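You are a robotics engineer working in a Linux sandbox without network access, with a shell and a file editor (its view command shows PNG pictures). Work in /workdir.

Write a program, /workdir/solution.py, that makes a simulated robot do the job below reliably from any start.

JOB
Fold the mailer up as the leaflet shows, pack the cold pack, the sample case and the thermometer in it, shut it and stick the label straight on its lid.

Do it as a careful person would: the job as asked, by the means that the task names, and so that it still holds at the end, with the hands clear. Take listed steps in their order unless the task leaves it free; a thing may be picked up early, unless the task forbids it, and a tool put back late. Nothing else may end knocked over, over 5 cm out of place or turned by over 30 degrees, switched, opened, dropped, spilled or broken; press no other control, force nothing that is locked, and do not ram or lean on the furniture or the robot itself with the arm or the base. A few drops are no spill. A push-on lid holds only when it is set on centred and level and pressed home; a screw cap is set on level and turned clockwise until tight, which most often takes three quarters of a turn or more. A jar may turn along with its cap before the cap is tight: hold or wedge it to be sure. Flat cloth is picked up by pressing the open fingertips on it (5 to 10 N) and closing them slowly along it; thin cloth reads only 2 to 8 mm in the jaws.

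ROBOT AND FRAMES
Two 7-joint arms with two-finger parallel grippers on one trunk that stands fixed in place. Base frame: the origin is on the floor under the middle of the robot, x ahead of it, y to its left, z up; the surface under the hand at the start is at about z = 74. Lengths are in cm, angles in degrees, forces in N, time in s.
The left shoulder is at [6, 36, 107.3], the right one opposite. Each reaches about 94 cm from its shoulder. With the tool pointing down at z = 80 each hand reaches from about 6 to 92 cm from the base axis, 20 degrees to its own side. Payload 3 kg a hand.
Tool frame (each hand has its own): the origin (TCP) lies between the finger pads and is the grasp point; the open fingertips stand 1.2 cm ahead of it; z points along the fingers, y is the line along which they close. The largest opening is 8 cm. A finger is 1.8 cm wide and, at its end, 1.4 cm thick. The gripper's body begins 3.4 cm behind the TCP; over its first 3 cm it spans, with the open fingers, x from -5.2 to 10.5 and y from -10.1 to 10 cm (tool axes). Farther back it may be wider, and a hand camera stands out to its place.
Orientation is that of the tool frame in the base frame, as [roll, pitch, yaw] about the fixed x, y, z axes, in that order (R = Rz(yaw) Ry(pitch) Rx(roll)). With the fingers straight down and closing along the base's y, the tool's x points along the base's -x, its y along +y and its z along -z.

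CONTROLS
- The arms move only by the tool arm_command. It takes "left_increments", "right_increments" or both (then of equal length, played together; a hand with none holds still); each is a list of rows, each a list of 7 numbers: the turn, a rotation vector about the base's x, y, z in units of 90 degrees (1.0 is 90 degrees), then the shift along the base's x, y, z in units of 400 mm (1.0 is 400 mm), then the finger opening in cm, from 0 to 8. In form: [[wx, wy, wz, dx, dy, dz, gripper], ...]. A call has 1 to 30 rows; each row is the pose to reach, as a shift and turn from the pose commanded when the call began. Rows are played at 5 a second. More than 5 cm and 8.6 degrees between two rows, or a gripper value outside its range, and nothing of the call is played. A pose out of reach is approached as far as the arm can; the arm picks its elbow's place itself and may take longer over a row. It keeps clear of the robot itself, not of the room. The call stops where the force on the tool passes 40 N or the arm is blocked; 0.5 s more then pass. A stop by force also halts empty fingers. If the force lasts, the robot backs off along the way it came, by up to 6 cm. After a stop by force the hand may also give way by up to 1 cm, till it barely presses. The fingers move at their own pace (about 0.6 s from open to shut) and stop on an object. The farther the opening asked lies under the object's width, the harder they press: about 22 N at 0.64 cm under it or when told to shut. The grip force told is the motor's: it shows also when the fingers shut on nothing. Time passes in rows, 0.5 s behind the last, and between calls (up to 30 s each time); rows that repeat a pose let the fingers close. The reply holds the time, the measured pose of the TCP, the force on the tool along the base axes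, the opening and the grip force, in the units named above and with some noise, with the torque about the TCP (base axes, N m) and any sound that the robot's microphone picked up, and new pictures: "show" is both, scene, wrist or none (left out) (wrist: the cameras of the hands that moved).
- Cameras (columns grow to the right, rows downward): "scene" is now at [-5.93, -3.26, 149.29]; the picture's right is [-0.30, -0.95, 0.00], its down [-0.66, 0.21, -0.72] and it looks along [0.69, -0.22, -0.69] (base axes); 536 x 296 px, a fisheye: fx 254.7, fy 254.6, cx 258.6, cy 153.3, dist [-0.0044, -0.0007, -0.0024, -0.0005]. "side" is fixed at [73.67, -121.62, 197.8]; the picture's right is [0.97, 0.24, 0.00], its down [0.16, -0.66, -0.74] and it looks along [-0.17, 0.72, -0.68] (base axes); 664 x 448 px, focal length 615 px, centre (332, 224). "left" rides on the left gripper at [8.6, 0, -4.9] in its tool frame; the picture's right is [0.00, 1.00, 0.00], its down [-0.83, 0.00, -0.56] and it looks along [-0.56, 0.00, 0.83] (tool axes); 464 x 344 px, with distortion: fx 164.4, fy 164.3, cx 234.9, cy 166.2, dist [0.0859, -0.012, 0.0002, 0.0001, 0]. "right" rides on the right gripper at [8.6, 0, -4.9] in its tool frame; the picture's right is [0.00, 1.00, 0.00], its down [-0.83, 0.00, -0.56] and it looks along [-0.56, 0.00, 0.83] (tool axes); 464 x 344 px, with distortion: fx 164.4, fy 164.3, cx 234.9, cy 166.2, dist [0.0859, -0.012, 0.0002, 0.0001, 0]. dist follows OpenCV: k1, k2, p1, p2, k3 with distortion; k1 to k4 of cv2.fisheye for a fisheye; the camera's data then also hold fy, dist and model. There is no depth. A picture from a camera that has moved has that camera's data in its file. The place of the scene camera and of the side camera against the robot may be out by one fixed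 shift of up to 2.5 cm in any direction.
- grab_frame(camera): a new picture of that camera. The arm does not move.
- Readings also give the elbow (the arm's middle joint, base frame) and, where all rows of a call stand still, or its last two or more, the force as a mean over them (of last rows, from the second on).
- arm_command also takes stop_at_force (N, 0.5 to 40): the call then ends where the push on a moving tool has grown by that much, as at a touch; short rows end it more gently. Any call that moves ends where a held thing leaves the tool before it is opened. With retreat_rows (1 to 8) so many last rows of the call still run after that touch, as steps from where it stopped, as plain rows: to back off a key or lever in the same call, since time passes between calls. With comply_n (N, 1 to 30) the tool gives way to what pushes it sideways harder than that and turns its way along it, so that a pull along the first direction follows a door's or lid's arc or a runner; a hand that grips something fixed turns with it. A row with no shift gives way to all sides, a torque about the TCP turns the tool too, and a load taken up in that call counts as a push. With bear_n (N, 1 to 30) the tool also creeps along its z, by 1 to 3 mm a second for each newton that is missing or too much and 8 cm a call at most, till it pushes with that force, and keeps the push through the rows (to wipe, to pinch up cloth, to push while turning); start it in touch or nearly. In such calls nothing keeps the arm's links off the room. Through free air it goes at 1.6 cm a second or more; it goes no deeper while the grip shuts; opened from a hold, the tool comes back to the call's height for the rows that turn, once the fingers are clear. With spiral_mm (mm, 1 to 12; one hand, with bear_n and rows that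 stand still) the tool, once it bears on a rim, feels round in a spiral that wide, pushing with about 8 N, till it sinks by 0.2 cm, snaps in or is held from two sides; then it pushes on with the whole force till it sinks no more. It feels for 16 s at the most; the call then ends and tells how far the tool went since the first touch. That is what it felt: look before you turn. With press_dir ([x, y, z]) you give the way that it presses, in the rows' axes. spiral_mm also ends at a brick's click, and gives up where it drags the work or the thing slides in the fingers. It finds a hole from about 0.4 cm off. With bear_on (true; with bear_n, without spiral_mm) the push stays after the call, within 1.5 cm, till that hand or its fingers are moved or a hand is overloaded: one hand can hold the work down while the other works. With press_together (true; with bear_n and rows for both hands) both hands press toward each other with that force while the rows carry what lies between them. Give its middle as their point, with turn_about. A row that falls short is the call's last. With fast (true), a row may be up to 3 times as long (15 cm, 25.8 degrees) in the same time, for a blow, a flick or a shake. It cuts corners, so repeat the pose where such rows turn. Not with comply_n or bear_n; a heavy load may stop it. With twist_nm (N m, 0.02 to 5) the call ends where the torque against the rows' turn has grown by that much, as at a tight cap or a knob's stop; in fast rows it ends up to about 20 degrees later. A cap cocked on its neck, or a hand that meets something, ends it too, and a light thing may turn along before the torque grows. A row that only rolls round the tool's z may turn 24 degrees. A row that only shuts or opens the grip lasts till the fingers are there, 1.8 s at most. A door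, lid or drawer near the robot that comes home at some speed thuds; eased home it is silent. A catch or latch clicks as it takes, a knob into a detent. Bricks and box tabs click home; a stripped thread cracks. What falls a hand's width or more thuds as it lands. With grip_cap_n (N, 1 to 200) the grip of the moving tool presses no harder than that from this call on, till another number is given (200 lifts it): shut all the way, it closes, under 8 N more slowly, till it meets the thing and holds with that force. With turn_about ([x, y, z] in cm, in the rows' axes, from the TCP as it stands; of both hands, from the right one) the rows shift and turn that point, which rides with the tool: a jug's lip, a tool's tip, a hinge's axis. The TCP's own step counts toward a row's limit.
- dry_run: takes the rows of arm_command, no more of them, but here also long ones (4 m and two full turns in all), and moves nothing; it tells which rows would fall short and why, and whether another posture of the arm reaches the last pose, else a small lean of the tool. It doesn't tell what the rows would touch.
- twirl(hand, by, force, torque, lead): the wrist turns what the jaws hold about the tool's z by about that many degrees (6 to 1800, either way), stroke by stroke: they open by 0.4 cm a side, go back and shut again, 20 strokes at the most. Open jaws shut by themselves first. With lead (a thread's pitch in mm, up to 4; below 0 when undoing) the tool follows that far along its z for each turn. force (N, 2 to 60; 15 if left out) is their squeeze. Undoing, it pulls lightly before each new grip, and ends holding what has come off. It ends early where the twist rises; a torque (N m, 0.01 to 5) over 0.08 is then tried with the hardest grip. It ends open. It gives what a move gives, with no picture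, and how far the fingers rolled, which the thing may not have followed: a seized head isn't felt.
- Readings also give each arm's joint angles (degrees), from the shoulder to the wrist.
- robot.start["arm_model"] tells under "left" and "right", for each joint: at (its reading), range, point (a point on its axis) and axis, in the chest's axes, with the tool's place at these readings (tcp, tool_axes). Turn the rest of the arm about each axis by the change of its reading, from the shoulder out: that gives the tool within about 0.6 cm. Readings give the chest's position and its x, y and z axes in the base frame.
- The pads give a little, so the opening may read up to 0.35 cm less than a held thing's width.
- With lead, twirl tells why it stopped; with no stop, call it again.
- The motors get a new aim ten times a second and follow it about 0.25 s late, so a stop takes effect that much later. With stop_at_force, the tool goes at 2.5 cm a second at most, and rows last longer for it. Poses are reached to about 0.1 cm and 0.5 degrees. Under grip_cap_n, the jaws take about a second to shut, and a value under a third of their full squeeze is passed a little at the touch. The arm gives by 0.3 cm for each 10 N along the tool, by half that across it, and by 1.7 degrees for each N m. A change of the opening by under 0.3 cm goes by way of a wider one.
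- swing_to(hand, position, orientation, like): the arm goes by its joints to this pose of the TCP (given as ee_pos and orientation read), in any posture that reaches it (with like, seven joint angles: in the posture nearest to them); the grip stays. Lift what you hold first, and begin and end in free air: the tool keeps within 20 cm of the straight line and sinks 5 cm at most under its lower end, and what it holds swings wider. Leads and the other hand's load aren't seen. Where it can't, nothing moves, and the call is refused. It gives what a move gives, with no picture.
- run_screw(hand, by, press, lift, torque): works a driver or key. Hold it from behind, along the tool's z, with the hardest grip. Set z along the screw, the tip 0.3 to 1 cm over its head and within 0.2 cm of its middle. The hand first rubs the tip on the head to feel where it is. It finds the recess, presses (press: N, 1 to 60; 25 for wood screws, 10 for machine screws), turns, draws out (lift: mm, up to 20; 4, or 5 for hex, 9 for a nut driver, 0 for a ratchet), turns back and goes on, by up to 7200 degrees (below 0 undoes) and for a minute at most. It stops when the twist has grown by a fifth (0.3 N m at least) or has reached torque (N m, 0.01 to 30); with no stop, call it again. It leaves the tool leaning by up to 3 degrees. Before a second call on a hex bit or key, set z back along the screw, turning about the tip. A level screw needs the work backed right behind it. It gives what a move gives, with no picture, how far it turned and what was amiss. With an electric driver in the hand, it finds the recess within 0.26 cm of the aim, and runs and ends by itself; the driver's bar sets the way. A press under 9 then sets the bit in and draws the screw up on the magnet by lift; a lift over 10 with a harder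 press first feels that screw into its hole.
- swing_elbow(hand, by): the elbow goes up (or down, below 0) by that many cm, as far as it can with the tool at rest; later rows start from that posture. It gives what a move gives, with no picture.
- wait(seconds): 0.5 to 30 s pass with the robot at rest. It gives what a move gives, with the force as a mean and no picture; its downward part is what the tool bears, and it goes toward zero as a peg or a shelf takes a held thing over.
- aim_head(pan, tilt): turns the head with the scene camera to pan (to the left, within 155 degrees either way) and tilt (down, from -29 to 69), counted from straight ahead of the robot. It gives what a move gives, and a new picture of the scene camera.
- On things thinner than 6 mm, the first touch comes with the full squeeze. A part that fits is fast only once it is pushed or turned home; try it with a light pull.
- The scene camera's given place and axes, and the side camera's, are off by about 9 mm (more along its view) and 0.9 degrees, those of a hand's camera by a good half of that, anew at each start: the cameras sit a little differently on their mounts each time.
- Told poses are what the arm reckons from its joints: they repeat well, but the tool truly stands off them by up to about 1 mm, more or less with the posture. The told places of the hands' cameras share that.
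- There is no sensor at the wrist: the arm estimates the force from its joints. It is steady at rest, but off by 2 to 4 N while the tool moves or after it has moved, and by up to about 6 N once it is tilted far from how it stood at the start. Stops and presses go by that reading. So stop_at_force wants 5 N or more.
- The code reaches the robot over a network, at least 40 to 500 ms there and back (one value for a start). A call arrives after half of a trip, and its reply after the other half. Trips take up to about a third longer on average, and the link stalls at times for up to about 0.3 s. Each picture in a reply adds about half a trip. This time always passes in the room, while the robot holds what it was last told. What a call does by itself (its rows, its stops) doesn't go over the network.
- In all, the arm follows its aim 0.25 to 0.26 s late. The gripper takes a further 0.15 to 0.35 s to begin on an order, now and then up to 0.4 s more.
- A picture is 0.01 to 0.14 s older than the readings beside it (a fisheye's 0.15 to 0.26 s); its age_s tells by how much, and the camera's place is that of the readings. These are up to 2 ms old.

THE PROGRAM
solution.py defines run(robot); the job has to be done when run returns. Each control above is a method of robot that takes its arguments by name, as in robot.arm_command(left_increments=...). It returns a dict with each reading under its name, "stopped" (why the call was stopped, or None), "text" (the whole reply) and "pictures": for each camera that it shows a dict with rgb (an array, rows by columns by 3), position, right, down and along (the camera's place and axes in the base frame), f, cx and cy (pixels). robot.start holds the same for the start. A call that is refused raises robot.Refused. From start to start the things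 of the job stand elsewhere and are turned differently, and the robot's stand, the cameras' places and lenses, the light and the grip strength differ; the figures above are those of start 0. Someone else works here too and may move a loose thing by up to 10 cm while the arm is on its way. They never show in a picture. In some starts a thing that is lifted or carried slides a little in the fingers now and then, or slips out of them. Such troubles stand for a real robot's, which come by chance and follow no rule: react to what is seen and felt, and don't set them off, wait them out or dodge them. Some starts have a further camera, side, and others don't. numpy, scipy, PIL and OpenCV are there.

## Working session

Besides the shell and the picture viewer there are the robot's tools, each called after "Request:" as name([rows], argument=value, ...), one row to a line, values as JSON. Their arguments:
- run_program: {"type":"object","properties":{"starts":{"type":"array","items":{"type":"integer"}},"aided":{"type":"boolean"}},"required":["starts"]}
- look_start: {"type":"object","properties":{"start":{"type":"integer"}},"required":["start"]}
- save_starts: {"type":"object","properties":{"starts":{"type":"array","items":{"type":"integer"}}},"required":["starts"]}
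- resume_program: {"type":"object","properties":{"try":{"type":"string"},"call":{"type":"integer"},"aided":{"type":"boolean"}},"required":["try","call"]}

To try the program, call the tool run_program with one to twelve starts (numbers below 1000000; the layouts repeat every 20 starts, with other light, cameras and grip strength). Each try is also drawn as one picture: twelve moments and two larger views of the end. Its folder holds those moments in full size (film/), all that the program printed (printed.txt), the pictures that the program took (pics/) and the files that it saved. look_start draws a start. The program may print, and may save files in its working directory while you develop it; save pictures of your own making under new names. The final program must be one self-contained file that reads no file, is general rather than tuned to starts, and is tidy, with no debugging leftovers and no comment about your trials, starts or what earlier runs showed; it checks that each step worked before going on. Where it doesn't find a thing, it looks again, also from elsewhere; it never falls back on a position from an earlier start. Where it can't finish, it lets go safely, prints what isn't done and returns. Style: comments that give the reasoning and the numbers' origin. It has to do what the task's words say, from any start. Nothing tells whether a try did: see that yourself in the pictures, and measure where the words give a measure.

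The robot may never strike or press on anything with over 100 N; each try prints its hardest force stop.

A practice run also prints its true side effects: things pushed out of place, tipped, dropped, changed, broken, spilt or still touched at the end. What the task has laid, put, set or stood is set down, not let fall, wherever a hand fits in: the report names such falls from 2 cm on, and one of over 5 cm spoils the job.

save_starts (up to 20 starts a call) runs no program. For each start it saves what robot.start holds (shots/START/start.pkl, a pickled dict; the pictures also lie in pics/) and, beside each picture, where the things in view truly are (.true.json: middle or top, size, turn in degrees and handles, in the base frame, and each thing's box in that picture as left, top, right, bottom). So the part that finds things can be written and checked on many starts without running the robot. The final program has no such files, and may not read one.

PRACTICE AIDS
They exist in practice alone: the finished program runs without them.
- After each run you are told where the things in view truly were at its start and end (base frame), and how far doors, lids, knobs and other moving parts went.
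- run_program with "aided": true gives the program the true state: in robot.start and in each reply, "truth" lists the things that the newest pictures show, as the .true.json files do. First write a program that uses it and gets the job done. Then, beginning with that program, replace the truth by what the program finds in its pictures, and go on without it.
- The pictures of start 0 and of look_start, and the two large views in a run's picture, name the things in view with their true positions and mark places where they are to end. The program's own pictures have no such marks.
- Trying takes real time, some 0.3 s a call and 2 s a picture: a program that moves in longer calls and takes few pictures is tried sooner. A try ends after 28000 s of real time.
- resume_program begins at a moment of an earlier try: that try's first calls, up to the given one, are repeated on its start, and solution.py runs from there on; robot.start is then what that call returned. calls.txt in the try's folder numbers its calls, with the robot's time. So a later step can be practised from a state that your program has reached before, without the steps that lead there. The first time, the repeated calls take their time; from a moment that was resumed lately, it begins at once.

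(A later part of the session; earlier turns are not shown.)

```bash
cd /workdir && cat src/p5_poses.py src/p6_fold.py
```

```text
# ------------------------------------------------------------------ where the hands meet the card
# Fingertips and card grip each other too well to slide, so each pose follows one spot of a panel
# round its crease. The hands' turns and leans keep their wide bodies off the lid and each other.

def front_pose(box, u, angle, grip=0, height=3.55):
    """Pinching the front wall; near an end the hand leans outward, to make room for the other one."""
    return box.pose([u, -HALF_DEPTH - height * cosd(angle), CARD / 2 + height * sind(angle)],
                    rot(X, 90 - angle) @ mirrored('right' if u > 0 else 'left', 0, 0, 1.5 * abs(u) - 2.5), grip)


def side_pose(box, hand, grip=0, back=0):
    """Pinching a locked side wall, ahead of where the lid's wing comes down."""
    R = axes(-90, -90, 10)
    return box.pose([9.97 * SIGN[hand], -3.6, 4.4] - back * R[:, 2], R, grip)


# (wall, is it upright): the opening, then rows of the ear's angle and the hand's axes there.
# Opened wide, one finger pushes while the hand's body stays away from the lid.
EAR_HANDS = {
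    ('front', False): (0, [(0, -20, -27, 27), (40, -20, -17, 24), (90, -20, 0, 16), (130, -20, 0, 12)]),
    ('back', False): (8, [(0, -47, -33, 30), (40, -66, -32, 27), (90, -100, -22, 22), (130, -102, -50, 13),
                          (170, -102, -70, 15)]),
    ('front', True): (8, [(40, -70, -10, 14), (90, -75, 0, 12), (130, -85, 20, 10), (170, -85, 50, 12)]),
    ('back', True): (8, [(40, -56, -38, 24), (90, -68, -50, 26), (130, -80, -68, 25), (170, -102, -78, 24)])}


def ear_pose(box, hand, wall, slope, angle, gap=0, out=0, up=0):
    """A finger behind an ear, 4.6 cm from its crease, on a wall that stands at this slope."""
    s, end, upright = SIGN[hand], 1 if wall == 'back' else -1, slope > 80
    grip, table = EAR_HANDS[wall, upright]
    angles, *columns = zip(*table)
    R = mirrored(hand, *(np.interp(angle, angles, column) for column in columns))
    height = 3.55
    if wall == 'back' and not upright:   # that wall leans far back, and gives way to the push
        slope -= np.interp(angle, [110, 170], [0, 9])
        height = np.interp(angle, [0, 40, 90], [4.7, 3.9, 3.5])
    inward = np.array([0, -end * sind(slope), cosd(slope)])
    normal, along = inward * cosd(angle) - s * X * sind(angle), s * X * cosd(angle) + inward * sind(angle)
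    half = FINGER / 2 if grip else FINGER
    stand_off = (slab(rect(-HALF_WIDTH, HALF_WIDTH, -half, half), -1.7) @ R.T @ normal).max()
    crease = [(10 + out) * s, end * (HALF_DEPTH + height * cosd(slope)), CARD / 2 + up + height * sind(slope)]
    finger = crease + 4.6 * along - (stand_off + CARD / 2 + gap) * normal
    return box.pose(finger - s * (grip / 2 + FINGER - half) * R[:, 1], R, grip)


def both_ears_pose(box, hand, slope, up=0):
    """A fingertip on the cut corner of each of two ears that are folded in by about 70 degrees."""
    inward, height = 4.75 * sind(68), 5.25
    return box.pose([12 * SIGN[hand], height * cosd(slope) + inward * (1 - sind(slope)),
                     CARD / 2 + height * sind(slope) + inward * cosd(slope) + up],
                    mirrored(hand, -14, 0, 30), 1.2)


def flap_point(outer, inner, along):
    """(u, z) on the outside of a side's inner wall, with its two walls at these slopes."""
    crease = [10.3, CARD / 2] + 6.33 * unit(outer) + 0.67 * unit((outer + inner) / 2)
    return crease + along * unit(inner) + CARD / 2 * unit(inner - 90)


def scoop_pose(box, hand, outer, inner, out=0, up=0, v=-4.5, overlap=1.7):
    """The end of a side flap lying on the pad of the lower finger of a leaning, open hand."""
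    lean = 35
    u, z = flap_point(outer, inner, 6.3) - overlap * unit(max(inner, 90 - lean)) - 4 * unit(-lean)
    return box.pose([(u + out) * SIGN[hand], v, z + up], mirrored(hand, -90, 0, lean), 8)


def roll_pose(box, hand, outer, inner, lean, along, out=0, up=0):
    """One finger rolls the inner wall over; from half way on the other one backs the outer wall."""
    over = flap_point(outer, inner, along - FINGER)
    grip = 4 if inner < 160 else (CARD / 2 + ([10.3, CARD / 2] - over) @ unit(outer - 90)) / sind(outer + lean)
    if inner < 90 - lean:      # the flap's end lies on the finger's back
        pad = flap_point(outer, inner, 6.2) - (6.2 - along) * unit(90 - lean) + FINGER * unit(-lean)
    elif inner < 180 - lean:   # the tip's outer edge pushes
        pad = flap_point(outer, inner, along) + FINGER * unit(-lean)
    else:                      # its inner edge pushes
        pad = over
    u, z = pad + grip / 2 * unit(-lean)
    return box.pose([(u + out) * SIGN[hand], 0, z + up], mirrored(hand, -90, 0, lean), grip)


# Stages for roll_pose(): two to get to a flap in each state, and some to get it over the ears; then down.
ROLL = {'raised': [(40, 45, 25, 4.8, 3, 7), (40, 45, 25, 4.8, 2), (45, 65, 30, 4.8), (55, 90, 35, 4.4),
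                   (75, 120, 35, 4.4), (88, 145, 35, 4.4)],
        'sprung': [(36, 160, 38, 7, 6, 8), (36, 160, 38, 7, 0.5, 0.6), (45, 160, 38, 6), (70, 180, 35, 4.4)],
        'stuck': [(80, 190, 20, 6, 3, 9), (80, 190, 20, 6, 0.5, 1.5), (85, 200, 20, 5.5)]}
ROLL_DOWN = [(90, 165, 35, 4.4), (90, 180, 35, 4.4), (90, 200, 28, 4.4), (90, 215, 12, 5), (90, 225, 4, 5.5),
             (90, 238, 0, 5.7)]


def lid_edge_pose(box, hand, u, v, grip):
    """A nearly level hand astride the side of the open lid; v counts from the lid's plane."""
    return box.hinged(HALF_DEPTH, -2).pose([u * SIGN[hand], HALF_DEPTH + v, 13.25],
                                           mirrored(hand, 180, 0, 76), grip)


def wing_pose(box, hand, angle, gap=0, out=0):
    """The front finger pushes a wing round; past 90 degrees the other one backs the lid."""
    lever = 4.5 if angle <= 90 else 3.1
    u, v = [9.37, 0] + lever * unit(-angle) + CARD / 2 * unit(90 - angle)
    pad = v + gap + FINGER * (angle <= 90) - np.interp(angle, [0, 15, 90], [0, 1.1, 0])
    grip = 4 if angle <= 90 else 0.5 - pad
    return lid_edge_pose(box, hand, u + out, pad + grip / 2, grip)


def tuck_point(lid, tuck, along, off=0):
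    """(v, z) on the tuck, with the lid open by one angle and the tuck folded by the other."""
    return [6.62, 6.45] + LID * unit(180 - lid) + along * unit(180 - lid + tuck) + off * unit(90 - lid + tuck)


def tuck_pinch_pose(box, lid, tuck, grip=0, along=1.7):
    return box.pose([5, *tuck_point(lid, tuck, along)], rot(X, 90 - lid + tuck) @ axes(0), grip)


def tuck_push_pose(box, lid, tuck, gap=0):
    """The back of the left hand's finger on the tuck: first on its edge, then on its face."""
    slope = lid - tuck
    forward, outward = np.interp(slope, [-80, -20], [14, 0]), np.interp(slope, [-45, -10], [20, 0])
    if slope > 0:
        v, z = tuck_point(lid, tuck, TUCK, CARD / 2) + [0.45, gap]
    else:
        v, z = tuck_point(lid, tuck, 4, CARD / 2 + gap) - FINGER * unit(forward)
    return box.pose([0, v, z + HALF_WIDTH * sind(outward)], rot(X, forward) @ axes(180, 180, outward))


# ------------------------------------------------------------------------------------- folding
# Measured on the card: a crease bent to some angle springs back to 0.58 * (angle - 14), so each
# panel is bent well past where it has to stay. The mailer weighs 2 N and a crease takes about
# 5 N, so one hand always holds the mailer while the other one folds.

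FRONT_PEAK = 122   # bent farther, the pinching hand's body would meet the floor


class Folder(Scene):
    """Turns the flat blank into an open box."""

    def __init__(self, rig):
        super().__init__(rig)
        self.holder = None   # the hand that pinches the mailer
        self.held_at = None  # u of that pinch on the front wall

    def watch(self, hand, *unsure):
        """Looks at the mailer from above that hand's side; if that is no good, from elsewhere."""
        s, held = SIGN[hand], self.box
        for azimuth, pitch, distance in ((115, -15, 36), (100, -5, 42), (140, -5, 42)):
            view = self.rig.look_at(hand, self.box.point([0, 2, 4]) - 3 * s * Y, -s * azimuth, pitch, distance)
            if self.see_box(view, *unsure):
                break
        else:
            raise Failed('the mailer is not clearly in sight')
        if self.holder:   # a pinch places it more exactly than a picture does
            if apart(held, self.box) > 1.2:
                raise Failed('the mailer has slipped in the fingers')
            self.box = held

    def check(self, hand, **least):
        """Makes sure that creases have kept at least these angles."""
        least = {name.replace('_', ' '): angle for name, angle in least.items()}
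        self.watch(hand, *least)
        for name, angle in least.items():
            if self.folds[name] < angle:
                raise Failed(f'the {name} panel stands at {self.folds[name]:.0f} degrees only')

    def approach(self, hand, hover):
        """Brings a hand to hover(box); the other camera checks that the mailer is still there."""
        self.watch(OTHER[hand])
        for _ in range(3):
            box = self.box
            self.rig.travel(hand, hover(box))
            self.watch(OTHER[hand])
            if apart(box, self.box) < 1.5:
                return self.box
        raise Failed('the mailer does not lie still')

    def pinch(self, hand, pose, thickness):
        self.rig.grip(hand, 0)
        self.rig.move(hand, pose, step=0.3)
        if abs(self.rig.opening(hand) - thickness) > 0.15:
            raise Failed(f'the fingers hold {self.rig.opening(hand)} cm, not the wall')
        self.let_go()
        self.holder = hand

    def take_front(self, hand, u):
        """Pinches the front wall, taking over from the other hand if that one holds it."""
        if self.holder == hand:
            if self.held_at == u:
                return
            self.let_go()
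        rig = self.rig

        def at(*args):
            return front_pose(self.box, u, *args)
        rig.swing(hand, at(82 if self.folds['back'] > 30 else 95, 0, 16))
        if not self.holder:
            self.approach(hand, lambda box: front_pose(box, u, 80, 8, 10))
        if abs(u) < 5:   # in the wall's middle, this hand is near the one that has watched it
            rig.home(OTHER[hand])
        rest = self.folds['front']
        angle = rest if self.holder else np.clip(rest + 5, 68, 90)
        slant = 2.7 * sind(angle - rest)   # 2.7 cm of the wall lie aslant in the jaws
        astride = Pose(at(rest).tip - slant / 2 * self.box.R[:, 1], at(angle).R, 4 + slant)
        rig.move(hand, astride._replace(tip=astride.tip - 5 * astride.R[:, 2]), astride)
        rig.grip(hand, max(slant, 1))
        if rest < 58 and self.folds['back'] < 30:
            # A wall that leans so far is caught too high up. It is creased till it rests at about
            # the jaws' own slope, and then they slide down it.
            rig.move(hand, at(angle, 0, 4.2), step=0.3, rest=2)
            rig.move(hand, *[at(a, 0, 4.2) for a in (85, 105, FRONT_PEAK, 105, 85, angle)], turn=4)
            rig.grip(hand, 0.9)
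            rig.move(hand, at(angle, 0.9, 3.4), step=0.2)
        self.pinch(hand, at(angle), CARD)
        self.held_at, self.folds['front'] = u, angle

    def let_go(self):
        if self.holder:
            hand, self.holder = self.holder, None
            self.rig.grip(hand, 4)
            self.rig.draw_back(hand, 6)
            self.rig.rise(hand, 16)
            if self.folds['left inner'] < 80 and self.folds['back'] < 80:   # nothing holds that wall up
                self.folds['front'] = 62

    def tilt_front(self, angle):
        self.rig.move(self.holder, front_pose(self.box, self.held_at, angle, 0, 3.5), turn=4)
        self.folds['front'] = angle

    def carry(self, places):
        """Slides the pinched mailer along some places, with the pinched end just off the table."""
        if not places:
            return
        grasp = self.rig.aim[self.holder]
        tip, R = self.box.local(grasp.tip), self.box.R.T @ grasp.R
        frames = [self.box] + [Frame(*place) for place in places]
        self.rig.home(OTHER[self.holder])
        self.box = frames[-1]
        self.rig.move(self.holder, *[frame.pose(tip + 0.45 * Z, R) for frame in frames],
                      self.box.pose(tip, R), step=0.8, turn=2.5)

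    def hold_for(self, hand, step, from_middle=7):
        """Has a hand hold the mailer by its front wall where there is room for a step."""
        self.take_front(hand, SIGN[hand] * from_middle)
        places = self.way(self.box.place(), step)
        if places:   # an upright hand has the wider range
            self.tilt_front(max(82, self.folds['front']))
            self.carry(places)
        self.watch(OTHER[hand])

    def drag_blank(self):
        """Draws the flat blank along under a fingertip till there is room before its front wall."""
        for _ in range(6):
            if self.crowding(self.box.place(), ROOM['front wall']) < 1:
                return
            R = axes(180, -90, 15)
            box = self.approach('right', lambda box: Pose(box.point([0, 5, 5]), R, 0))
            stroke = 2 * (self.roomy(box.place(), ROOM['front wall'], 12) - box.place())   # half is slip
            stroke *= min(1, 8 / (np.linalg.norm(stroke) + 0.01))
            self.rig.press('right', Pose(box.point([0, 5, 1.1]) - stroke / 4, R, 0), 3)
            self.rig.shift('right', stroke, step=0.3)
            self.rig.rise('right', 12)
            self.box = Frame(*box.place() + stroke / 2)
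            self.watch('left')
        raise Failed('there is no room before the front wall')

    def lift_front_wall(self):
        """The back of a finger, just clear of the table, pushes on the wall's edge and rubs it up."""
        rig = self.rig
        if self.folds['front'] > 28:
            return self.check('left', front=28)
        self.drag_blank()
        lifter = 'left' if self.box.R[1, 1] < -0.7 else 'right'
        side = 'right' if self.box.R[1, 0] * SIGN[lifter] < 0 else 'left'   # its camera points outward
        s, R = SIGN[side], rot(X, -3) @ mirrored(side, 0)   # the finger's pushing edge is its lowest
        rig.swing(lifter, self.box.pose([8 * s, -13, 16], R))
        box = self.approach(lifter, lambda box: box.pose([2.4 * s, -14, 6], R))

        def finger(v, z):   # as it rises, it leans away from the other hand
            return box.pose([2.4 * s, v - FINGER, z], rot(Y, s * np.interp(z, [1, 5], [0, 6])) @ R)

        def stroke(first, last, z, push):
            """Rubs the wall up from one angle to another; tells whether the finger met it at all."""
            rig.trim(lifter, finger(-13.2, z))
            free = rig.force(lifter)
            for v in np.arange(-12.5, -10.6, 0.15):
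                rig.move(lifter, finger(v, z), step=0.1)
                felt = (free - rig.force(lifter)) @ box.R[:, 1]
                if felt > push:
                    break
            if felt > 3.5:
                # The mailer creeps 1.5 mm under the first push, and the finger has to keep up.
                arc = [finger(v + 6.15 * (cosd(first) - cosd(a)) + np.interp(a, [0, 12], [0, 0.15]) * (first == 0),
                              z + 6.1 * (sind(a) - sind(first))) for a in np.linspace(first, last, 12)]
                rig.move(lifter, *arc[1:], step=0.3)
                rig.move(lifter, *arc[-2:1:-2])
            rig.move(lifter, finger(-13.4, z + 0.5))
            return felt > 3.5
        # The edge is 3 mm high, so the table's height is felt: beside the wall, or else on the floor.
        on_table = finger(-13.2, 0).tip[0] > self.edge + 1
        if not on_table:
            rig.move(lifter, finger(-3.2, 6))
        rig.move(lifter, finger(-13.2, 0.6) if on_table else finger(-3.2, 0.9))
        ground = rig.touch(lifter, 1.2)
        if ground is None:
            raise Failed('the fingers did not meet the table')
        if not on_table:
            rig.move(lifter, finger(-3.2, 4), finger(-13.2, 4))
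        rig.move(lifter, finger(-13.2, ground + 0.3))
        leaning = rot(X, -13) @ mirrored(side, 180, 180, 28)
        rig.swing(OTHER[lifter], box.pose([-12 * s, 3, 16], leaning))
        rig.press(OTHER[lifter], box.pose([-2.6 * s, 1.5, low_corner(leaning) + 0.7], leaning), 20)
        # At first the finger has only the edge's 3 mm to hold on to. A short stroke leaves the
        # wall at 12 degrees, so that the finger reaches under the edge for the long one.
        for _ in range(6):
            stroke(0, 40, ground + 0.02 - CARD * (not on_table), 8.5)
            if stroke(12, 88, 0.65, 6):
                break
        rig.rise(lifter, 10)
        rig.rise(OTHER[lifter], 14)
        self.folds['front'] = 40
        rig.home(OTHER[lifter])
        self.check(OTHER[lifter], front=28)
        rig.home(lifter)

    def fold_back_wall(self):
        """With the lid held down, the floor is swung up and over by its front wall, and back."""
        rig = self.rig
        askew = facing(self.box.yaw) - WORK_PLACE[2]
        if abs(askew) > 40:   # the hand that the wall faces turns it, as far as its wrist allows
            hand = 'left' if askew < 0 else 'right'
            self.take_front(hand, -2 * SIGN[hand])
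            self.tilt_front(85)
            self.carry([p for p in self.way(self.box.place(), 'back wall') if abs(p[2] - WORK_PLACE[2]) > 31])
            self.let_go()
            rig.home(hand)
        self.hold_for('right', 'back wall', 0.5)
        box, leaning = self.box, rot(X, -10) @ axes(180, 180, 25)

        def stand(*angles):
            return [front_pose(box.hinged(HALF_DEPTH, -a, CARD / 2), self.held_at,
                               np.interp(a, [0, 30, 100, 137], [82, 60, -18, -22])) for a in np.linspace(*angles)]
        rig.press('left', box.pose([-6.5, 18.5, low_corner(leaning) + 0.7], leaning), 11)
        rig.move('right', *stand(0, 102, 21))   # past upright, the floor's foot no longer slides away
        rig.move('left', box.pose([-7.5, 19.5, 4], leaning), box.pose([-28, 21, 15], axes(180, 180, 10)))
        rig.move('right', *stand(102, 138, 8))
        rig.move('right', *stand(138, 0, 26))
        rig.move('left', box.pose([-26, 0, 20], axes(180, 180, 10)))
        self.folds.update(back=60, front=82)
        self.check('left', back=48)
        self.carry(self.way(self.box.place(), 'left flap'))
        for angle in (100, FRONT_PEAK, 100, 75):   # the front wall was bent back on the way: crease it again
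            self.tilt_front(angle)

    def fold_ears(self, hand, peaks, upright=False):
        """Bends both ears of one side in; 130 degrees leave them at 68, and 170 at 88."""
        self.tilt_front(90 if upright else 75)
        caught = False
        for wall, peak_angle in zip(('front', 'back'), peaks):
            name, slope = f'{hand} {wall} ear', 88 if upright else min(self.folds[wall], 75)

            def at(*args):
                return ear_pose(self.box, hand, wall, slope, *args)
            if upright:
                way_in = [at(55, 0.5, 6, 9), at(55, 0.5, 4, 4), at(55, 0.5)]
            elif wall == 'back':   # from the side, under the leaning lid
                way_in = [at(0, 1, 7, 11), at(0, 1.3, 5, 5), at(0, 1.3, 2.5, 0.6), at(0, 1.3, 0, 0.4)]
            else:
                way_in = [at(0, 1, 0, 11), at(0, 1)]
            end = 75 if upright else 60
            push = [at(angle) for angle in np.linspace(55 * upright, peak_angle, 18)]
            way_out = [*map(at, np.linspace(peak_angle - 10, end, 7)), at(end, 0, 3, 2), at(end, 0, 7, 8)]
            self.rig.move(hand, *way_in)
            free = self.rig.force(hand)
            self.rig.move(hand, *push, step=1)
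            caught |= np.linalg.norm((self.rig.force(hand) - free)[:2]) > 7   # an ear takes 2 N
            self.rig.move(hand, *way_out)
            self.folds[name] = 0.58 * (peak_angle - 14)
        self.rig.travel(hand, self.box.pose([24 * SIGN[hand], -2, 18], mirrored(hand, -40), 8))
        if caught:
            raise Failed('the hand has caught on the card')
        self.check(hand, **{f'{hand}_{wall}_ear': self.folds[name] - 12 for wall in ('front', 'back')})

    def scoop_flap(self, hand, front):
        """The holder tips the mailer back, a finger gets under the side flap and creases it up."""
        rig, box, holder = self.rig, self.box, self.holder

        def tipped(*angles):
            return [front_pose(box.hinged(HALF_DEPTH, -a), self.held_at, front, 0, 3.6 if a else 3.5) for a in angles]

        def at(*args, **kwargs):
            return scoop_pose(box, hand, *args, **kwargs)
        self.tilt_front(front)
        rig.move(hand, at(0, 0, 2.6, 14))
        rig.move(holder, *tipped(7, 14, 21))
        rig.move(hand, at(0, 0, 2.6, 6, -3.8), at(0, 0, 1, 3.3, -3.8), at(0, 0, -0.1, 3.3, -3.8), step=1.5)
        rig.together({holder: tipped(14, 7, 0), hand: [at(13, 17, v=-4.2), at(13, 20), at(13, 24)]}, step=0.7)
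        rig.move(hand, *[at(*slopes, overlap=2.2) for slopes in
                         ((25, 45), (40, 65), (55, 85), (72, 108), (86, 125))], step=1)
        rig.move(hand, at(60, 90), at(45, 60), at(35, 40), at(35, 40, 3), at(35, 40, 3, 7))
        self.folds.update({f'{hand} outer': 35, f'{hand} top': 5})
        self.check(hand, **{f'{hand}_outer': 24})

    def roll_flap(self, hand):
        """Rolls the inner wall over the ears and works it down till its tabs click home."""
        rig, both_tabs = self.rig, self.rig.clicks + 2

        def roll(stages, **pace):
            rig.move(hand, *[roll_pose(self.box, hand, *stage) for stage in stages], **pace)
        stages = ROLL[self.flap_state(hand)]
        roll(stages[:2])
        roll(stages[2:], step=0.6, turn=3)
        if not self.holder:   # pushed past upright, the end walls would get under the side's top
            rig.shift(OTHER[hand], 0.45 * Z, step=0.15)
        try:
            roll([stage for stage in ROLL_DOWN if stage[1] > stages[-1][1]], step=0.6, turn=3)
            self.seat_tabs(hand, both_tabs)
        finally:
            rig.squeeze(hand, FULL_GRIP, 3)
            if rig.clicks < both_tabs:   # a loose flap wedges itself in the jaws: lead it back out
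                self.folds.update({f'{hand} outer': 70, f'{hand} top': 55, f'{hand} inner': 85})
                roll(ROLL_DOWN[:1:-1] + ROLL['sprung'][::-1], step=1, turn=4)
                self.watch(hand, f'{hand} outer', f'{hand} inner', 'back')
        if rig.clicks < both_tabs:
            raise Failed(f'the tabs of the {hand} wall have not clicked')
        rig.rise(hand, 12)
        self.folds.update({f'{hand} outer': 90, f'{hand} top': 81, f'{hand} inner': 99, 'back': 85,
                           'front': 85, f'{hand} front ear': 90, f'{hand} back ear': 90})

    def flap_state(self, hand):
        if self.folds[hand + ' inner'] < 40:
            return 'raised'
        return 'sprung' if self.folds[hand + ' outer'] < 72 else 'stuck'

    def seat_tabs(self, hand, clicks):
        """Pinches both walls of a side together and presses on their top, till so many clicks."""
        rig, box, s = self.rig, self.box, SIGN[hand]

        def rock(most, z):   # leaning outward, the jaws lift the tabs over the floor
            for lean in (most / 2, most, most / 2, 0):
                if rig.clicks < clicks:
                    rig.move(hand, box.pose([(10.45 - rig.opening(hand) / 2) * s, 0, z + 0.1],
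                                            mirrored(hand, -90, 0, lean)), turn=1, rest=1)

        def lower(height, grip=0, step=0.1):
            if rig.clicks < clicks:
                with suppress(Failed):   # a knock is no reason to let the wall spring open
                    rig.move(hand, box.pose([9.97 * s, 0, height], axes(-90), grip), step=step)
        z = box.local(rig.pose(hand).tip)[2]
        rig.move(hand, box.pose([9.3 * s, 0, z], axes(-90), 2.3), rest=3)
        if not self.holder:   # the ears are caught now
            rig.draw_back(OTHER[hand], 12)
        rig.move(hand, box.pose([9.5 * s, 0, z], axes(-90)), rest=3)
        rock(8, z)
        for lean, squeeze in ((8, 6), (12, 4), (12, 9), (15, 6), (15, 4)):
            if rig.clicks >= clicks:
                return
            rig.squeeze(hand, FULL_GRIP, 1.3)
            lower(2.35, 1.3, 0.2)   # the hand's body meets the wall's top at 2.2
            for _ in range(2):
                if rig.grip(hand, 0) > 0.935:   # with the tabs over their slots, it reads 0.9
                    rock(lean, 2.35)
            lower(1.9)
            rig.squeeze(hand, squeeze)   # squeezed much harder, the inner wall can't slide down the ears
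            for height in (1.6, 1.35, 1.1, 0.85):
                if rig.force(hand)[2] < 27:
                    lower(height)
            lower(2.35, 0, 0.3)

    def fold_left_ears(self):
        self.hold_for('right', 'left flap')
        self.fold_ears('left', (170, 170))

    def raise_left_flap(self):
        self.hold_for('right', 'left flap')
        self.scoop_flap('left', 80)

    def stand_walls_up(self):
        """The left flap only goes over the ears with both walls upright: the right hand keeps them so."""
        self.hold_for('left', 'right ears')
        self.fold_ears('right', (139, 130))   # part of the way in, where it can push on both corners
        self.hold_for('left', 'left roll')
        self.tilt_front(90)
        rig, box, slope = self.rig, self.box, self.folds['back']
        rig.move('right', *[both_ears_pose(box, 'right', slope, up) for up in (9, 0.8)], rest=2)
        rig.move('right', *[both_ears_pose(box, 'right', a, -0.1) for a in (slope, 70, 78, 84, 89)], step=0.25)
        rig.move('right', both_ears_pose(box, 'right', 90, -0.5), step=0.1)
        self.folds['back'] = 90
        self.let_go()
        self.check('left', back=80, front=78, left_outer=28)

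    def lock_left_side(self):
        if self.flap_state('left') != 'raised':
            self.watch('left', 'left outer', 'left inner', 'back', 'front')
        if self.flap_state('left') != 'stuck':
            self.stand_walls_up()
        self.roll_flap('left')
        self.check('left', left_outer=80, back=78)

    def fold_right_ears(self):
        self.hold_for('left', 'right flap')
        self.fold_ears('right', (171, 171), upright=True)

    def raise_right_flap(self):
        self.hold_for('left', 'right flap')
        self.scoop_flap('right', 90)

    def lock_right_side(self):
        self.hold_for('left', 'right flap')
        self.tilt_front(88)
        self.roll_flap('right')
        self.carry(self.way(self.box.place(), 'box'))
        self.let_go()
        self.check('right', right_outer=80)
```

```bash
cd /workdir && cat src/p0_geo.py src/p1_model.py src/p4_scene.py
```

```text
"""Fold a roll-end mailer, pack it, shut it and label it, with two arms and their hand cameras.

Lengths are in cm, angles in degrees, forces in N. Most poses are written in the mailer's own
frame: u to its right, v to its back (the lid's side), z up from the table, with the origin under
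the middle of its floor. Azimuths in that frame: 0 right, 90 back, 180 left, -90 front.
"""
import itertools
from collections import namedtuple
from contextlib import suppress

import cv2
import numpy as np
from scipy.optimize import least_squares
from scipy.spatial.distance import cdist
from scipy.spatial.transform import Rotation

# ------------------------------------------------------------------------------------ geometry

HANDS = ('left', 'right')
OTHER = {'left': 'right', 'right': 'left'}
SIGN = {'left': -1, 'right': 1}   # the sign of u on that hand's side
TABLE_Z = 74.0                    # from the task's text
TIP = 1.2                         # the fingertips stand this far ahead of the TCP
FINGER = 1.4                      # a fingertip's thickness
HALF_WIDTH = 0.875                # half of its width
X, Y, Z = np.eye(3)

Pose = namedtuple('Pose', 'tip R grip')   # the point between the fingertips, tool axes, opening


class Failed(Exception):
    """A step did not work. It may be tried again after a fresh look."""


class OutOfReach(Failed):
    """The arm did not get to a pose from the posture that it was in."""


def sind(a):
    return np.sin(np.radians(a))


def cosd(a):
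    return np.cos(np.radians(a))


def unit(a):
    return np.array([cosd(a), sind(a)])


def wrap(a, period=360):
    return (a + period / 2) % period - period / 2


def rot(axis, angle):
    x, y, z = axis
    k = np.array([[0, -z, y], [z, 0, -x], [-y, x, 0]])
    return np.eye(3) + sind(angle) * k + (1 - cosd(angle)) * k @ k


def turn_between(a, b):
    """The rotation vector (degrees) that takes axes a to axes b."""
    return Rotation.from_matrix(b @ a.T).as_rotvec(degrees=True)


def axes(camera, toward=0.0, lean=0.0):
    """Tool axes: fingers down, camera at one azimuth, the hand leaning toward another."""
    return rot([-sind(toward), cosd(toward), 0], lean) @ rot(Z, camera) @ np.diag([1., -1, -1])


def mirrored(hand, camera, toward=0.0, lean=0.0):
    """axes() as written for the right hand, mirrored for the left one."""
    if hand == 'left':
        camera, toward = 180 - camera, 180 - toward
    return axes(camera, toward, lean)


def raised(pose, by):
    return pose._replace(tip=pose.tip + by * Z)


def low_corner(R):
    """How far the lowest corner of the shut fingertips lies under their middle."""
    return HALF_WIDTH * abs(R[2, 0]) + FINGER * abs(R[2, 1])


class Frame:
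    """A thing's own frame, given in the robot's base frame."""

    def __init__(self, x, y, yaw, z=TABLE_Z):
        self.origin = np.array([x, y, z], float)
        self.yaw = float(yaw)
        self.R = rot(Z, yaw)

    def place(self):
        return np.array([*self.origin[:2], self.yaw])

    def point(self, p):
        return self.origin + np.asarray(p, float) @ self.R.T

    def local(self, p):
        return (np.asarray(p, float) - self.origin) @ self.R

    def pose(self, tip, R, grip=0.0):
        return Pose(self.point(tip), self.R @ R, grip)

    def hinged(self, v, angle, z=0.0):
        """This frame turned about the line along u through (v, z); above 0 its back goes up."""
        frame = Frame(0, 0, self.yaw)
        frame.R = self.R @ rot(X, angle)
        frame.origin = self.point([0, v, z]) - frame.R @ [0, v, z]
        return frame


BASE = Frame(0, 0, 0)


# ---------------------------------------------------------------------- the things and their sizes
# All sizes were measured in hand-camera pictures of the things.

CARD = 0.3          # the card's thickness; creases turn about its middle
HALF_DEPTH = 6.4    # from the middle of the floor to the front and back creases
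LID = 12.45         # from the lid's hinge to the tuck's crease
TUCK = 5.85
LID_TOP = 6.5       # the shut lid's height
ITEMS = {'cold pack': (5.0, 9.0, 1.8), 'sample case': (5.2, 10.0, 2.0), 'thermometer': (3.2, 7.0, 1.6)}
LABEL = (7.0, 9.5, 0.02)
LABEL_Z = TABLE_Z + 7.5   # the top of the feeder


def rect(u0, u1, v0, v1):
    return np.array([(u0, v0), (u1, v0), (u1, v1), (u0, v1)], float)


FLOOR = rect(-10.3, 10.3, -HALF_DEPTH, HALF_DEPTH)
FEEDER = rect(-6, 6, -2.3, 9.5)   # in the label's frame; the label's front end hangs over it


def blank_panels():
    """name: (parent, a point of the crease, its axis, outline in the flat blank)."""
    ear = np.array([(10, 6.65), (16, 6.65), (16, 10.9), (13.6, 12.2), (10, 12.5)])
    wing = np.array([(9.17, 13), (10.6, 13.4), (12.4, 14.9), (13.9, 17), (14.65, 19.1), (14.55, 22.65),
                     (9.17, 24.6)])
    inner = np.array([(17.3, -6.1), (23.5, -5.8), (23.5, 5.8), (17.3, 6.1)])
    tuck = np.array([(-8.8, 25.15), (8.8, 25.15), (8.6, 29.7), (7.2, 30.9), (-7.2, 30.9), (-8.6, 29.7)])
    panels = {'floor': (None, 0 * X, X, FLOOR),
              'front': ('floor', -6.4 * Y, -X, rect(-10, 10, -12.65, -6.4)),
              'back': ('floor', 6.4 * Y, X, rect(-10, 10, 6.4, 12.7)),
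              'lid': ('back', 12.7 * Y, X, rect(-9.17, 9.17, 12.7, 25.15)),
              'tuck': ('lid', 25.15 * Y, X, tuck)}
    for side, s in SIGN.items():
        for name, parent, u, outline in (
                ('front ear', 'front', 10, ear * [1, -1]), ('back ear', 'back', 10, ear),
                ('outer', 'floor', 10.3, rect(10.3, 16.63, -6.4, 6.4)),
                ('top', side + ' outer', 16.63, rect(16.63, 17.3, -6.1, 6.1)),
                ('inner', side + ' top', 17.3, inner), ('wing', 'lid', 9.17, wing)):
            panels[f'{side} {name}'] = (parent, s * u * X, -s * Y, outline * [s, 1])
    return panels


PANELS = blank_panels()


def slab(outline, height):
    return np.array([(u, v, z) for z in (0, height) for u, v in outline])


SLABS = {name: slab(panel[3], CARD) for name, panel in PANELS.items()}


def mailer_shape(folds):
    """The corners of each panel, for creases folded by these angles."""
    placed = {None: (np.eye(3), np.zeros(3))}
    for name, (parent, point, axis, _) in PANELS.items():
        R, shift = placed[parent]
        turned = R @ rot(axis, folds[name]) if folds.get(name) else R
        placed[name] = turned, shift + (R - turned) @ (point + Z * CARD / 2)
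    return [SLABS[name] @ placed[name][0].T + placed[name][1] for name in PANELS]


def block_shape(size):
    return [slab(rect(-size[0] / 2, size[0] / 2, -size[1] / 2, size[1] / 2), size[2])]


def hand_shape(opening):
    """Fingers, body and camera as blocks in tool axes, from the fingertips (task text)."""
    def block(x0, x1, y0, y1, near, far):
        return slab(rect(x0, x1, y0, y1), near - far) - near * Z
    half = opening / 2
    blocks = [block(-2, 2, -10.1, 10.1, 4.6, 7), block(-5.2, 3.2, -10.3, 10.3, 7, 14),
              block(3, 11.3, -2.1, 2.1, 6.9, 11.6)]
    for s in (-1, 1):
        blocks += [block(-0.9, 0.9, s * half, s * (half + 1.5), 0, 2),
                   np.r_[block(-0.9, 0.9, s * half, s * (half + 1.5), 1, 2),
                         block(-1.1, 1.1, s * half, s * (half + 2.7), 3.6, 4.8)]]
    return blocks



# ------------------------------------------------------------------------------- what is where

GRID = np.stack(np.meshgrid(np.arange(10., 95), np.arange(-60., 65), TABLE_Z, indexing='ij'), -1)[:, :, 0]
GRID_X, GRID_Y = GRID[..., 0], GRID[..., 1]
WORK_PLACE = np.array([48, -3, -90])   # both arms reach the mailer well here, with its front to them

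# What the card and the hands sweep in each step (mailer's frame), from their sizes and poses.
FLAPS = [rect(-23.5, 23.5, -6.4, 6.4), rect(-16, 16, -9, 17)]
FLAT = [rect(-23.5, 23.5, -6.4, 6.4), rect(-16, 16, -12.7, 23), rect(-9, 9, 23, 31)]
ROOM = {'front wall': [rect(-4, 4, -20.5, 0)],
        'back wall': FLAT + [rect(-23.5, 23.5, 0, 14)],
        'left flap': FLAPS + [rect(-43, 0, -8, 4)],
        'right ears': FLAPS + [rect(0, 29, -17, 0), rect(0, 32, 0, 20)],
        'left roll': FLAPS + [rect(-42, 27, -6, 6)],
        'right flap': [rect(0, 30, -13, 17), rect(0, 36, -9, 5)],
        'box': [rect(-47, 14, -8, 17)]}


def from_above(views, material, height=0):
    """A material's mean rating at each centimetre of a level plane."""
    total, count = 0, 0.1
    for view in views:
        pixels = view.project(GRID + height * Z)
        total = total + sample(view.rating[material] * view.clear, pixels)
        count = count + sample(view.clear, pixels)
    return total / count


def peak(image, width):
    """Where a grid's mean over a square of this width stands out most, and that mean."""
    mean, surround = (cv2.blur(image.astype(np.float32), (k, k)).ravel() for k in (width, width + 10))
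    best = np.argmax(mean - surround / 2)
    return GRID.reshape(-1, 3)[best] * [1, 1, 0], mean[best]


def distance_to(points, frame, rects):
    """How far each point lies outside some rectangles, seen from above; below 0 inside one."""
    local, rects = frame.local(points)[..., None, :2], np.array(rects)
    outside = np.maximum(rects[:, 0] - local, local - rects[:, 2])
    return (np.linalg.norm(np.maximum(outside, 0), axis=-1) + np.minimum(outside.max(-1), 0)).min(-1)


def footprint(name):
    return [block_shape(ITEMS[name])[0][:4, :2]]


def apart(a, b, period=360):
    """How much two frames differ; 5 degrees count as 1 cm."""
    return np.linalg.norm(a.origin - b.origin) + abs(wrap(a.yaw - b.yaw, period)) / 5


def facing(yaw):
    """The mailer's yaw, counted so that a half turn takes its front round by the left."""
    return wrap(yaw + 130) - 130


def best_matches(inside, round_it, rects):
    """Where rectangles cover most of one rating and have least of another round them, for each 60 degrees."""
    near, matches = GRID[:17, :17] - GRID[8, 8] * [1, 1, 0], []
    for yaw in range(-90, 90, 10):
        gap = distance_to(near, Frame(0, 0, yaw), rects)
        core, ring = ramp(gap, 0.5, -0.5), ramp(abs(gap - 1.5), 1, 0)
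        score = cv2.filter2D(inside, -1, core / core.sum()) - cv2.filter2D(round_it, -1, ring / ring.sum())
        matches.append((score.max(), *GRID.reshape(-1, 3)[score.argmax(), :2], yaw))
    return [Frame(*max(matches[k:k + 6])[1:]) for k in (0, 6, 12)]


def fit_block(view, material, size, frame, reach=0):
    """The frame of a block that lies within reach of where it is expected, and how well it fits."""
    shape, place, z = block_shape(size), frame.place(), frame.origin[2]
    if reach:
        place = search(view, material, shape, around(place, reach, 2, range(-90, 90, 30)), z, 1)
    # From close by, rounded edges lie several pixels inside the block's outline.
    scale = np.clip(view.focal[0] / view.depth(frame.origin) / 7, 1, 3)
    place, share = fit_outline([view], material, lambda place: [view.pixels(shape, Frame(*place, z))],
                               place, np.array([1, 1, 20]), np.round(scale * np.array([6, 6, 4, 3])))
    return Frame(*place, z), share


class Scene:
    """What the pictures have shown of the table and the things on it."""

    def __init__(self, rig):
        self.rig = rig
        self.edge = self.leaflet = None   # x of the table's front edge and of the leaflet's foot
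        self.wall = self.leaflet_end = None   # y of the room's wall and of the leaflet's left end
        self.box = self.label = None
        self.folds = {name: 0.0 for name in PANELS if name != 'floor'}
        self.items = {}                   # those that still lie on the table

    def calibrate(self, hand):
        """Finds the flat blank, and from four sights of it how the camera sits on its mount."""
        rig, s, blank = self.rig, SIGN[hand], mailer_shape({})
        overview = rig.look_at(hand, BASE.point([48, -10 * s, 0]), 180, 30, 48)
        tints = sample(overview.tints(), overview.project(GRID))[(abs(GRID_X - 52) < 13) & (abs(GRID_Y) < 40)]
        green = (abs(tints[:, 0] + 0.085) < 0.165) & (tints[:, 1] > -0.1)
        if not green.any():
            raise Failed('the table top is not in sight')
        rig.cast[hand] = np.median(tints[green], 0)
        overview.set_cast(rig.cast[hand])
        place = search(overview, 'card', blank, around([45, 0, 0], 15, 5, range(0, 360, 20)))
        views = [overview] + [rig.look_at(hand, Frame(*place).point(6 * Y), 180 + s * turn, pitch, 35)
                              for turn, pitch in ((-40, 10), (90, 15), (160, 5))]
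        rig.home(hand)

        def draw(values):
            for view in views:
                view.set_mount(values[3:])
            return [view.pixels(blank, Frame(*values[:3])) for view in views]
        spread = np.array([3, 3, 5, 0.5, 0.5, 0.5, 0.6, 0.6, 0.6])   # the mount's is in the task's text
        values, share = fit_outline(views, 'card', draw, np.r_[place, np.zeros(6)], spread, (12, 9, 6, 4, 3))
        if share < 0.8:
            raise Failed('the flat mailer is not clearly in sight')
        self.box, rig.mount[hand] = Frame(*values[:3]), values[3:]
        return views

    def survey(self):
        for hand in HANDS:
            self.rig.home(hand)
        views = self.calibrate('right') + self.calibrate('left')
        views.append(self.rig.look_at('left', BASE.point([46, 30, 0]), 180, 30, 42))
        top = (from_above(views, 'table') > 0.5).astype(np.uint8)
        top = cv2.morphologyEx(top, cv2.MORPH_OPEN, np.ones((5, 5))) > 0
        self.edge = np.quantile(np.where(top, GRID_X, 99).min(0)[top.any(0)], 0.3) - 0.5
        self.wall = np.median(np.where(top, GRID_Y, -99).max(1)[top.any(1)]) + 0.5
        paper = (from_above(views, 'item') > 0.4) & (GRID_X > self.edge + 40)
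        self.leaflet = np.quantile(np.where(paper, GRID_X, 99).min(0)[abs(GRID_Y[0]) < 13], 0.3) - 0.5
        past_foot = (abs(GRID_X - self.leaflet - 4) < 2) & (GRID_Y > 0)
        self.leaflet_end = np.where(top & past_foot, GRID_Y, self.wall).min()
        for name in ITEMS:
            if not self.spot_item(name, views[-1]):
                self.find_item(name)
        self.find_label(views)
        for hand in HANDS:
            self.rig.home(hand)

    def table_top(self, margin):
        """The grid's part that is this far from the table's edge, the wall and the leaflet."""
        beside = (GRID_Y > self.leaflet_end + margin) & (GRID_X < self.leaflet + 12 - margin)
        return ((GRID_X > self.edge + margin) & (GRID_Y < self.wall - margin)
                & (beside | (GRID_X < self.leaflet - margin)))

    def spot_item(self, name, view, where=True):
        """Tells whether a picture shows an item on some part of the table, and notes its place."""
        def rating(frame):
            return np.average(own, weights=ramp(distance_to(GRID, frame, footprint(name)), 0, -0.5) + 1e-9)
        where &= self.table_top(0.5) & (GRID_Y > self.box.origin[1] - 14)
        where &= distance_to(GRID, self.box, [FLOOR]) > 0
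        own, any_item = (from_above([view], kind, ITEMS[name][2] - 0.5) * where for kind in (name, 'item'))
        own *= self.room_for(name) > 0
        guesses = best_matches(own, any_item, footprint(name)) + [self.items.get(name)]
        frame, share = max((fit_block(view, 'item', ITEMS[name], guess) for guess in guesses if guess),
                           key=lambda fit: fit[1] + rating(fit[0]))
        found = rating(frame) > 0.3 and share > 0.6
        if found:
            self.items[name] = frame
        return found

    def room_for(self, name):
        """How far each point of the grid is from the other items."""
        return np.min([distance_to(GRID, frame, footprint(other))
                       for other, frame in self.items.items() if other != name] or [99], 0)

    def find_item(self, name):
        """Looks for an item from one place after another: glare or the fingers may hide it."""
        for spot in ((46, 30), (60, 38), (44, 16), (64, 22), (46, 0)):
            if self.spot_item(name, self.rig.look_at('left', BASE.point([*spot, 0]), 180, 30, 38)):
                return
        raise Failed(f'the {name} is not in sight')

    def find_label(self, views):
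        """The label is the white patch over the dark feeder; its free end points away from that."""
        feeder = from_above(views, 'feeder') * (GRID_X > self.edge + 2) * (abs(GRID_Y + 32) < 20)
        place, _ = peak(feeder, 11)
        near = np.hypot(GRID_X - place[0], GRID_Y - place[1]) < 13
        place, _ = peak(from_above(views, 'paper', LABEL_Z - TABLE_Z) * near, 7)
        self.label = Frame(*place, LABEL_Z)
        view = self.see_label()
        turned = Frame(*self.label.place() + [0, 0, 180], LABEL_Z)
        self.label = max(self.label, turned, key=lambda frame: view.cover('feeder', [slab(FEEDER, 0)], frame))

    def see_label(self):
        for azimuth, pitch, distance in ((180, 30, 24), (225, 15, 28), (150, 10, 32)):
            view = self.rig.look_at('right', self.label.origin, azimuth, pitch, distance)
            frame, share = fit_block(view, 'paper', LABEL, self.label, 4)
            if share > 0.7:
                self.label = frame
                return view
        raise Failed('the label is not in sight on its feeder')

    def fit_box(self, view, place, unsure):
        """Fits the mailer's place and all its folds; the unsure ones may be far off."""
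        folds = dict(self.folds)
        for name in unsure:
            folds[name] += max(range(-120, 21, 10), key=lambda by: view.cover(
                'card', mailer_shape({**folds, name: folds[name] + by}), Frame(*place)) - 0.3 * abs(by)
                if folds[name] + by > -10 else -np.inf)

        def draw(values):
            return [view.pixels(mailer_shape(dict(zip(folds, values[3:]))), Frame(*values[:3]))]
        spread = np.array([1, 1, 3] + [10 if name in unsure else 3 for name in folds])
        return fit_outline([view], 'card', draw, [*place, *folds.values()], spread)

    def see_box(self, view, *unsure):
        fits = [self.fit_box(view, self.box.place(), unsure)]
        if fits[0][1] < 0.92:   # someone may have moved it, or creases may have sprung back
            moved = search(view, 'card', mailer_shape(self.folds), around(self.box.place(), 10, 5, (-25, 0, 25)))
            creased = [name for name in self.folds if name in unsure or self.folds[name] > 20]
            fits += [self.fit_box(view, *guess) for guess in
                     ((moved, unsure), (self.box.place(), 2 * creased), (moved, 2 * creased))]
        best = max(share for _, share in fits)
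        if best > 0.85:   # the earlier fits assume less, so they go first if they are about as good
            values = next(values for values, share in fits if share > best - 0.02)
            self.box, self.folds = Frame(*values[:3]), dict(zip(self.folds, values[3:]))
        return best > 0.85

    def crowding(self, place, rects):
        """By how much the rectangles would come nearer than 1.5 cm to what stands on the table."""
        frame = Frame(*place)
        corners = frame.point(slab(np.concatenate(rects), 0))
        rim = np.concatenate([np.linspace(a, b, 5) for a, b in zip(FEEDER, np.roll(FEEDER, 1, 0))])
        gaps = [distance_to(self.label.point(slab(rim, 0)), frame, rects).min(),
                self.leaflet - corners[:, 0].max(), self.wall - corners[:, 1].max(),
                frame.point(3 * Y)[0] - self.edge - 10]   # its weight stays well on the table
        return np.maximum(0, 1.5 - np.array(gaps)).sum()

    def roomy(self, place, rects, reach):
        return min(around(place, reach, 1, [0]),
                   key=lambda near: 20 * self.crowding(near, rects) + np.linalg.norm((near - place) * [2, 1, 0]))

    def way(self, start, step):
        """Places that lead the mailer to one with room for a step; none if it has room already."""
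        start = np.r_[start[:2], facing(start[2])]
        goal = self.roomy(WORK_PLACE, ROOM[step], 22)
        if self.crowding(start, ROOM[step]) < 0.5 and np.all(abs(start - goal) < [4, 5, 5]):
            return []
        places = [start]
        for left in range(int(np.max(abs(goal - start) / [3, 3, 8])) + 1, 1, -1):
            places.append(self.roomy(places[-1] + (goal - places[-1]) / left,
                                     FLAT if step == 'back wall' else FLAPS, 6 * (step != 'box')))
        return places[1:] + [goal]
```

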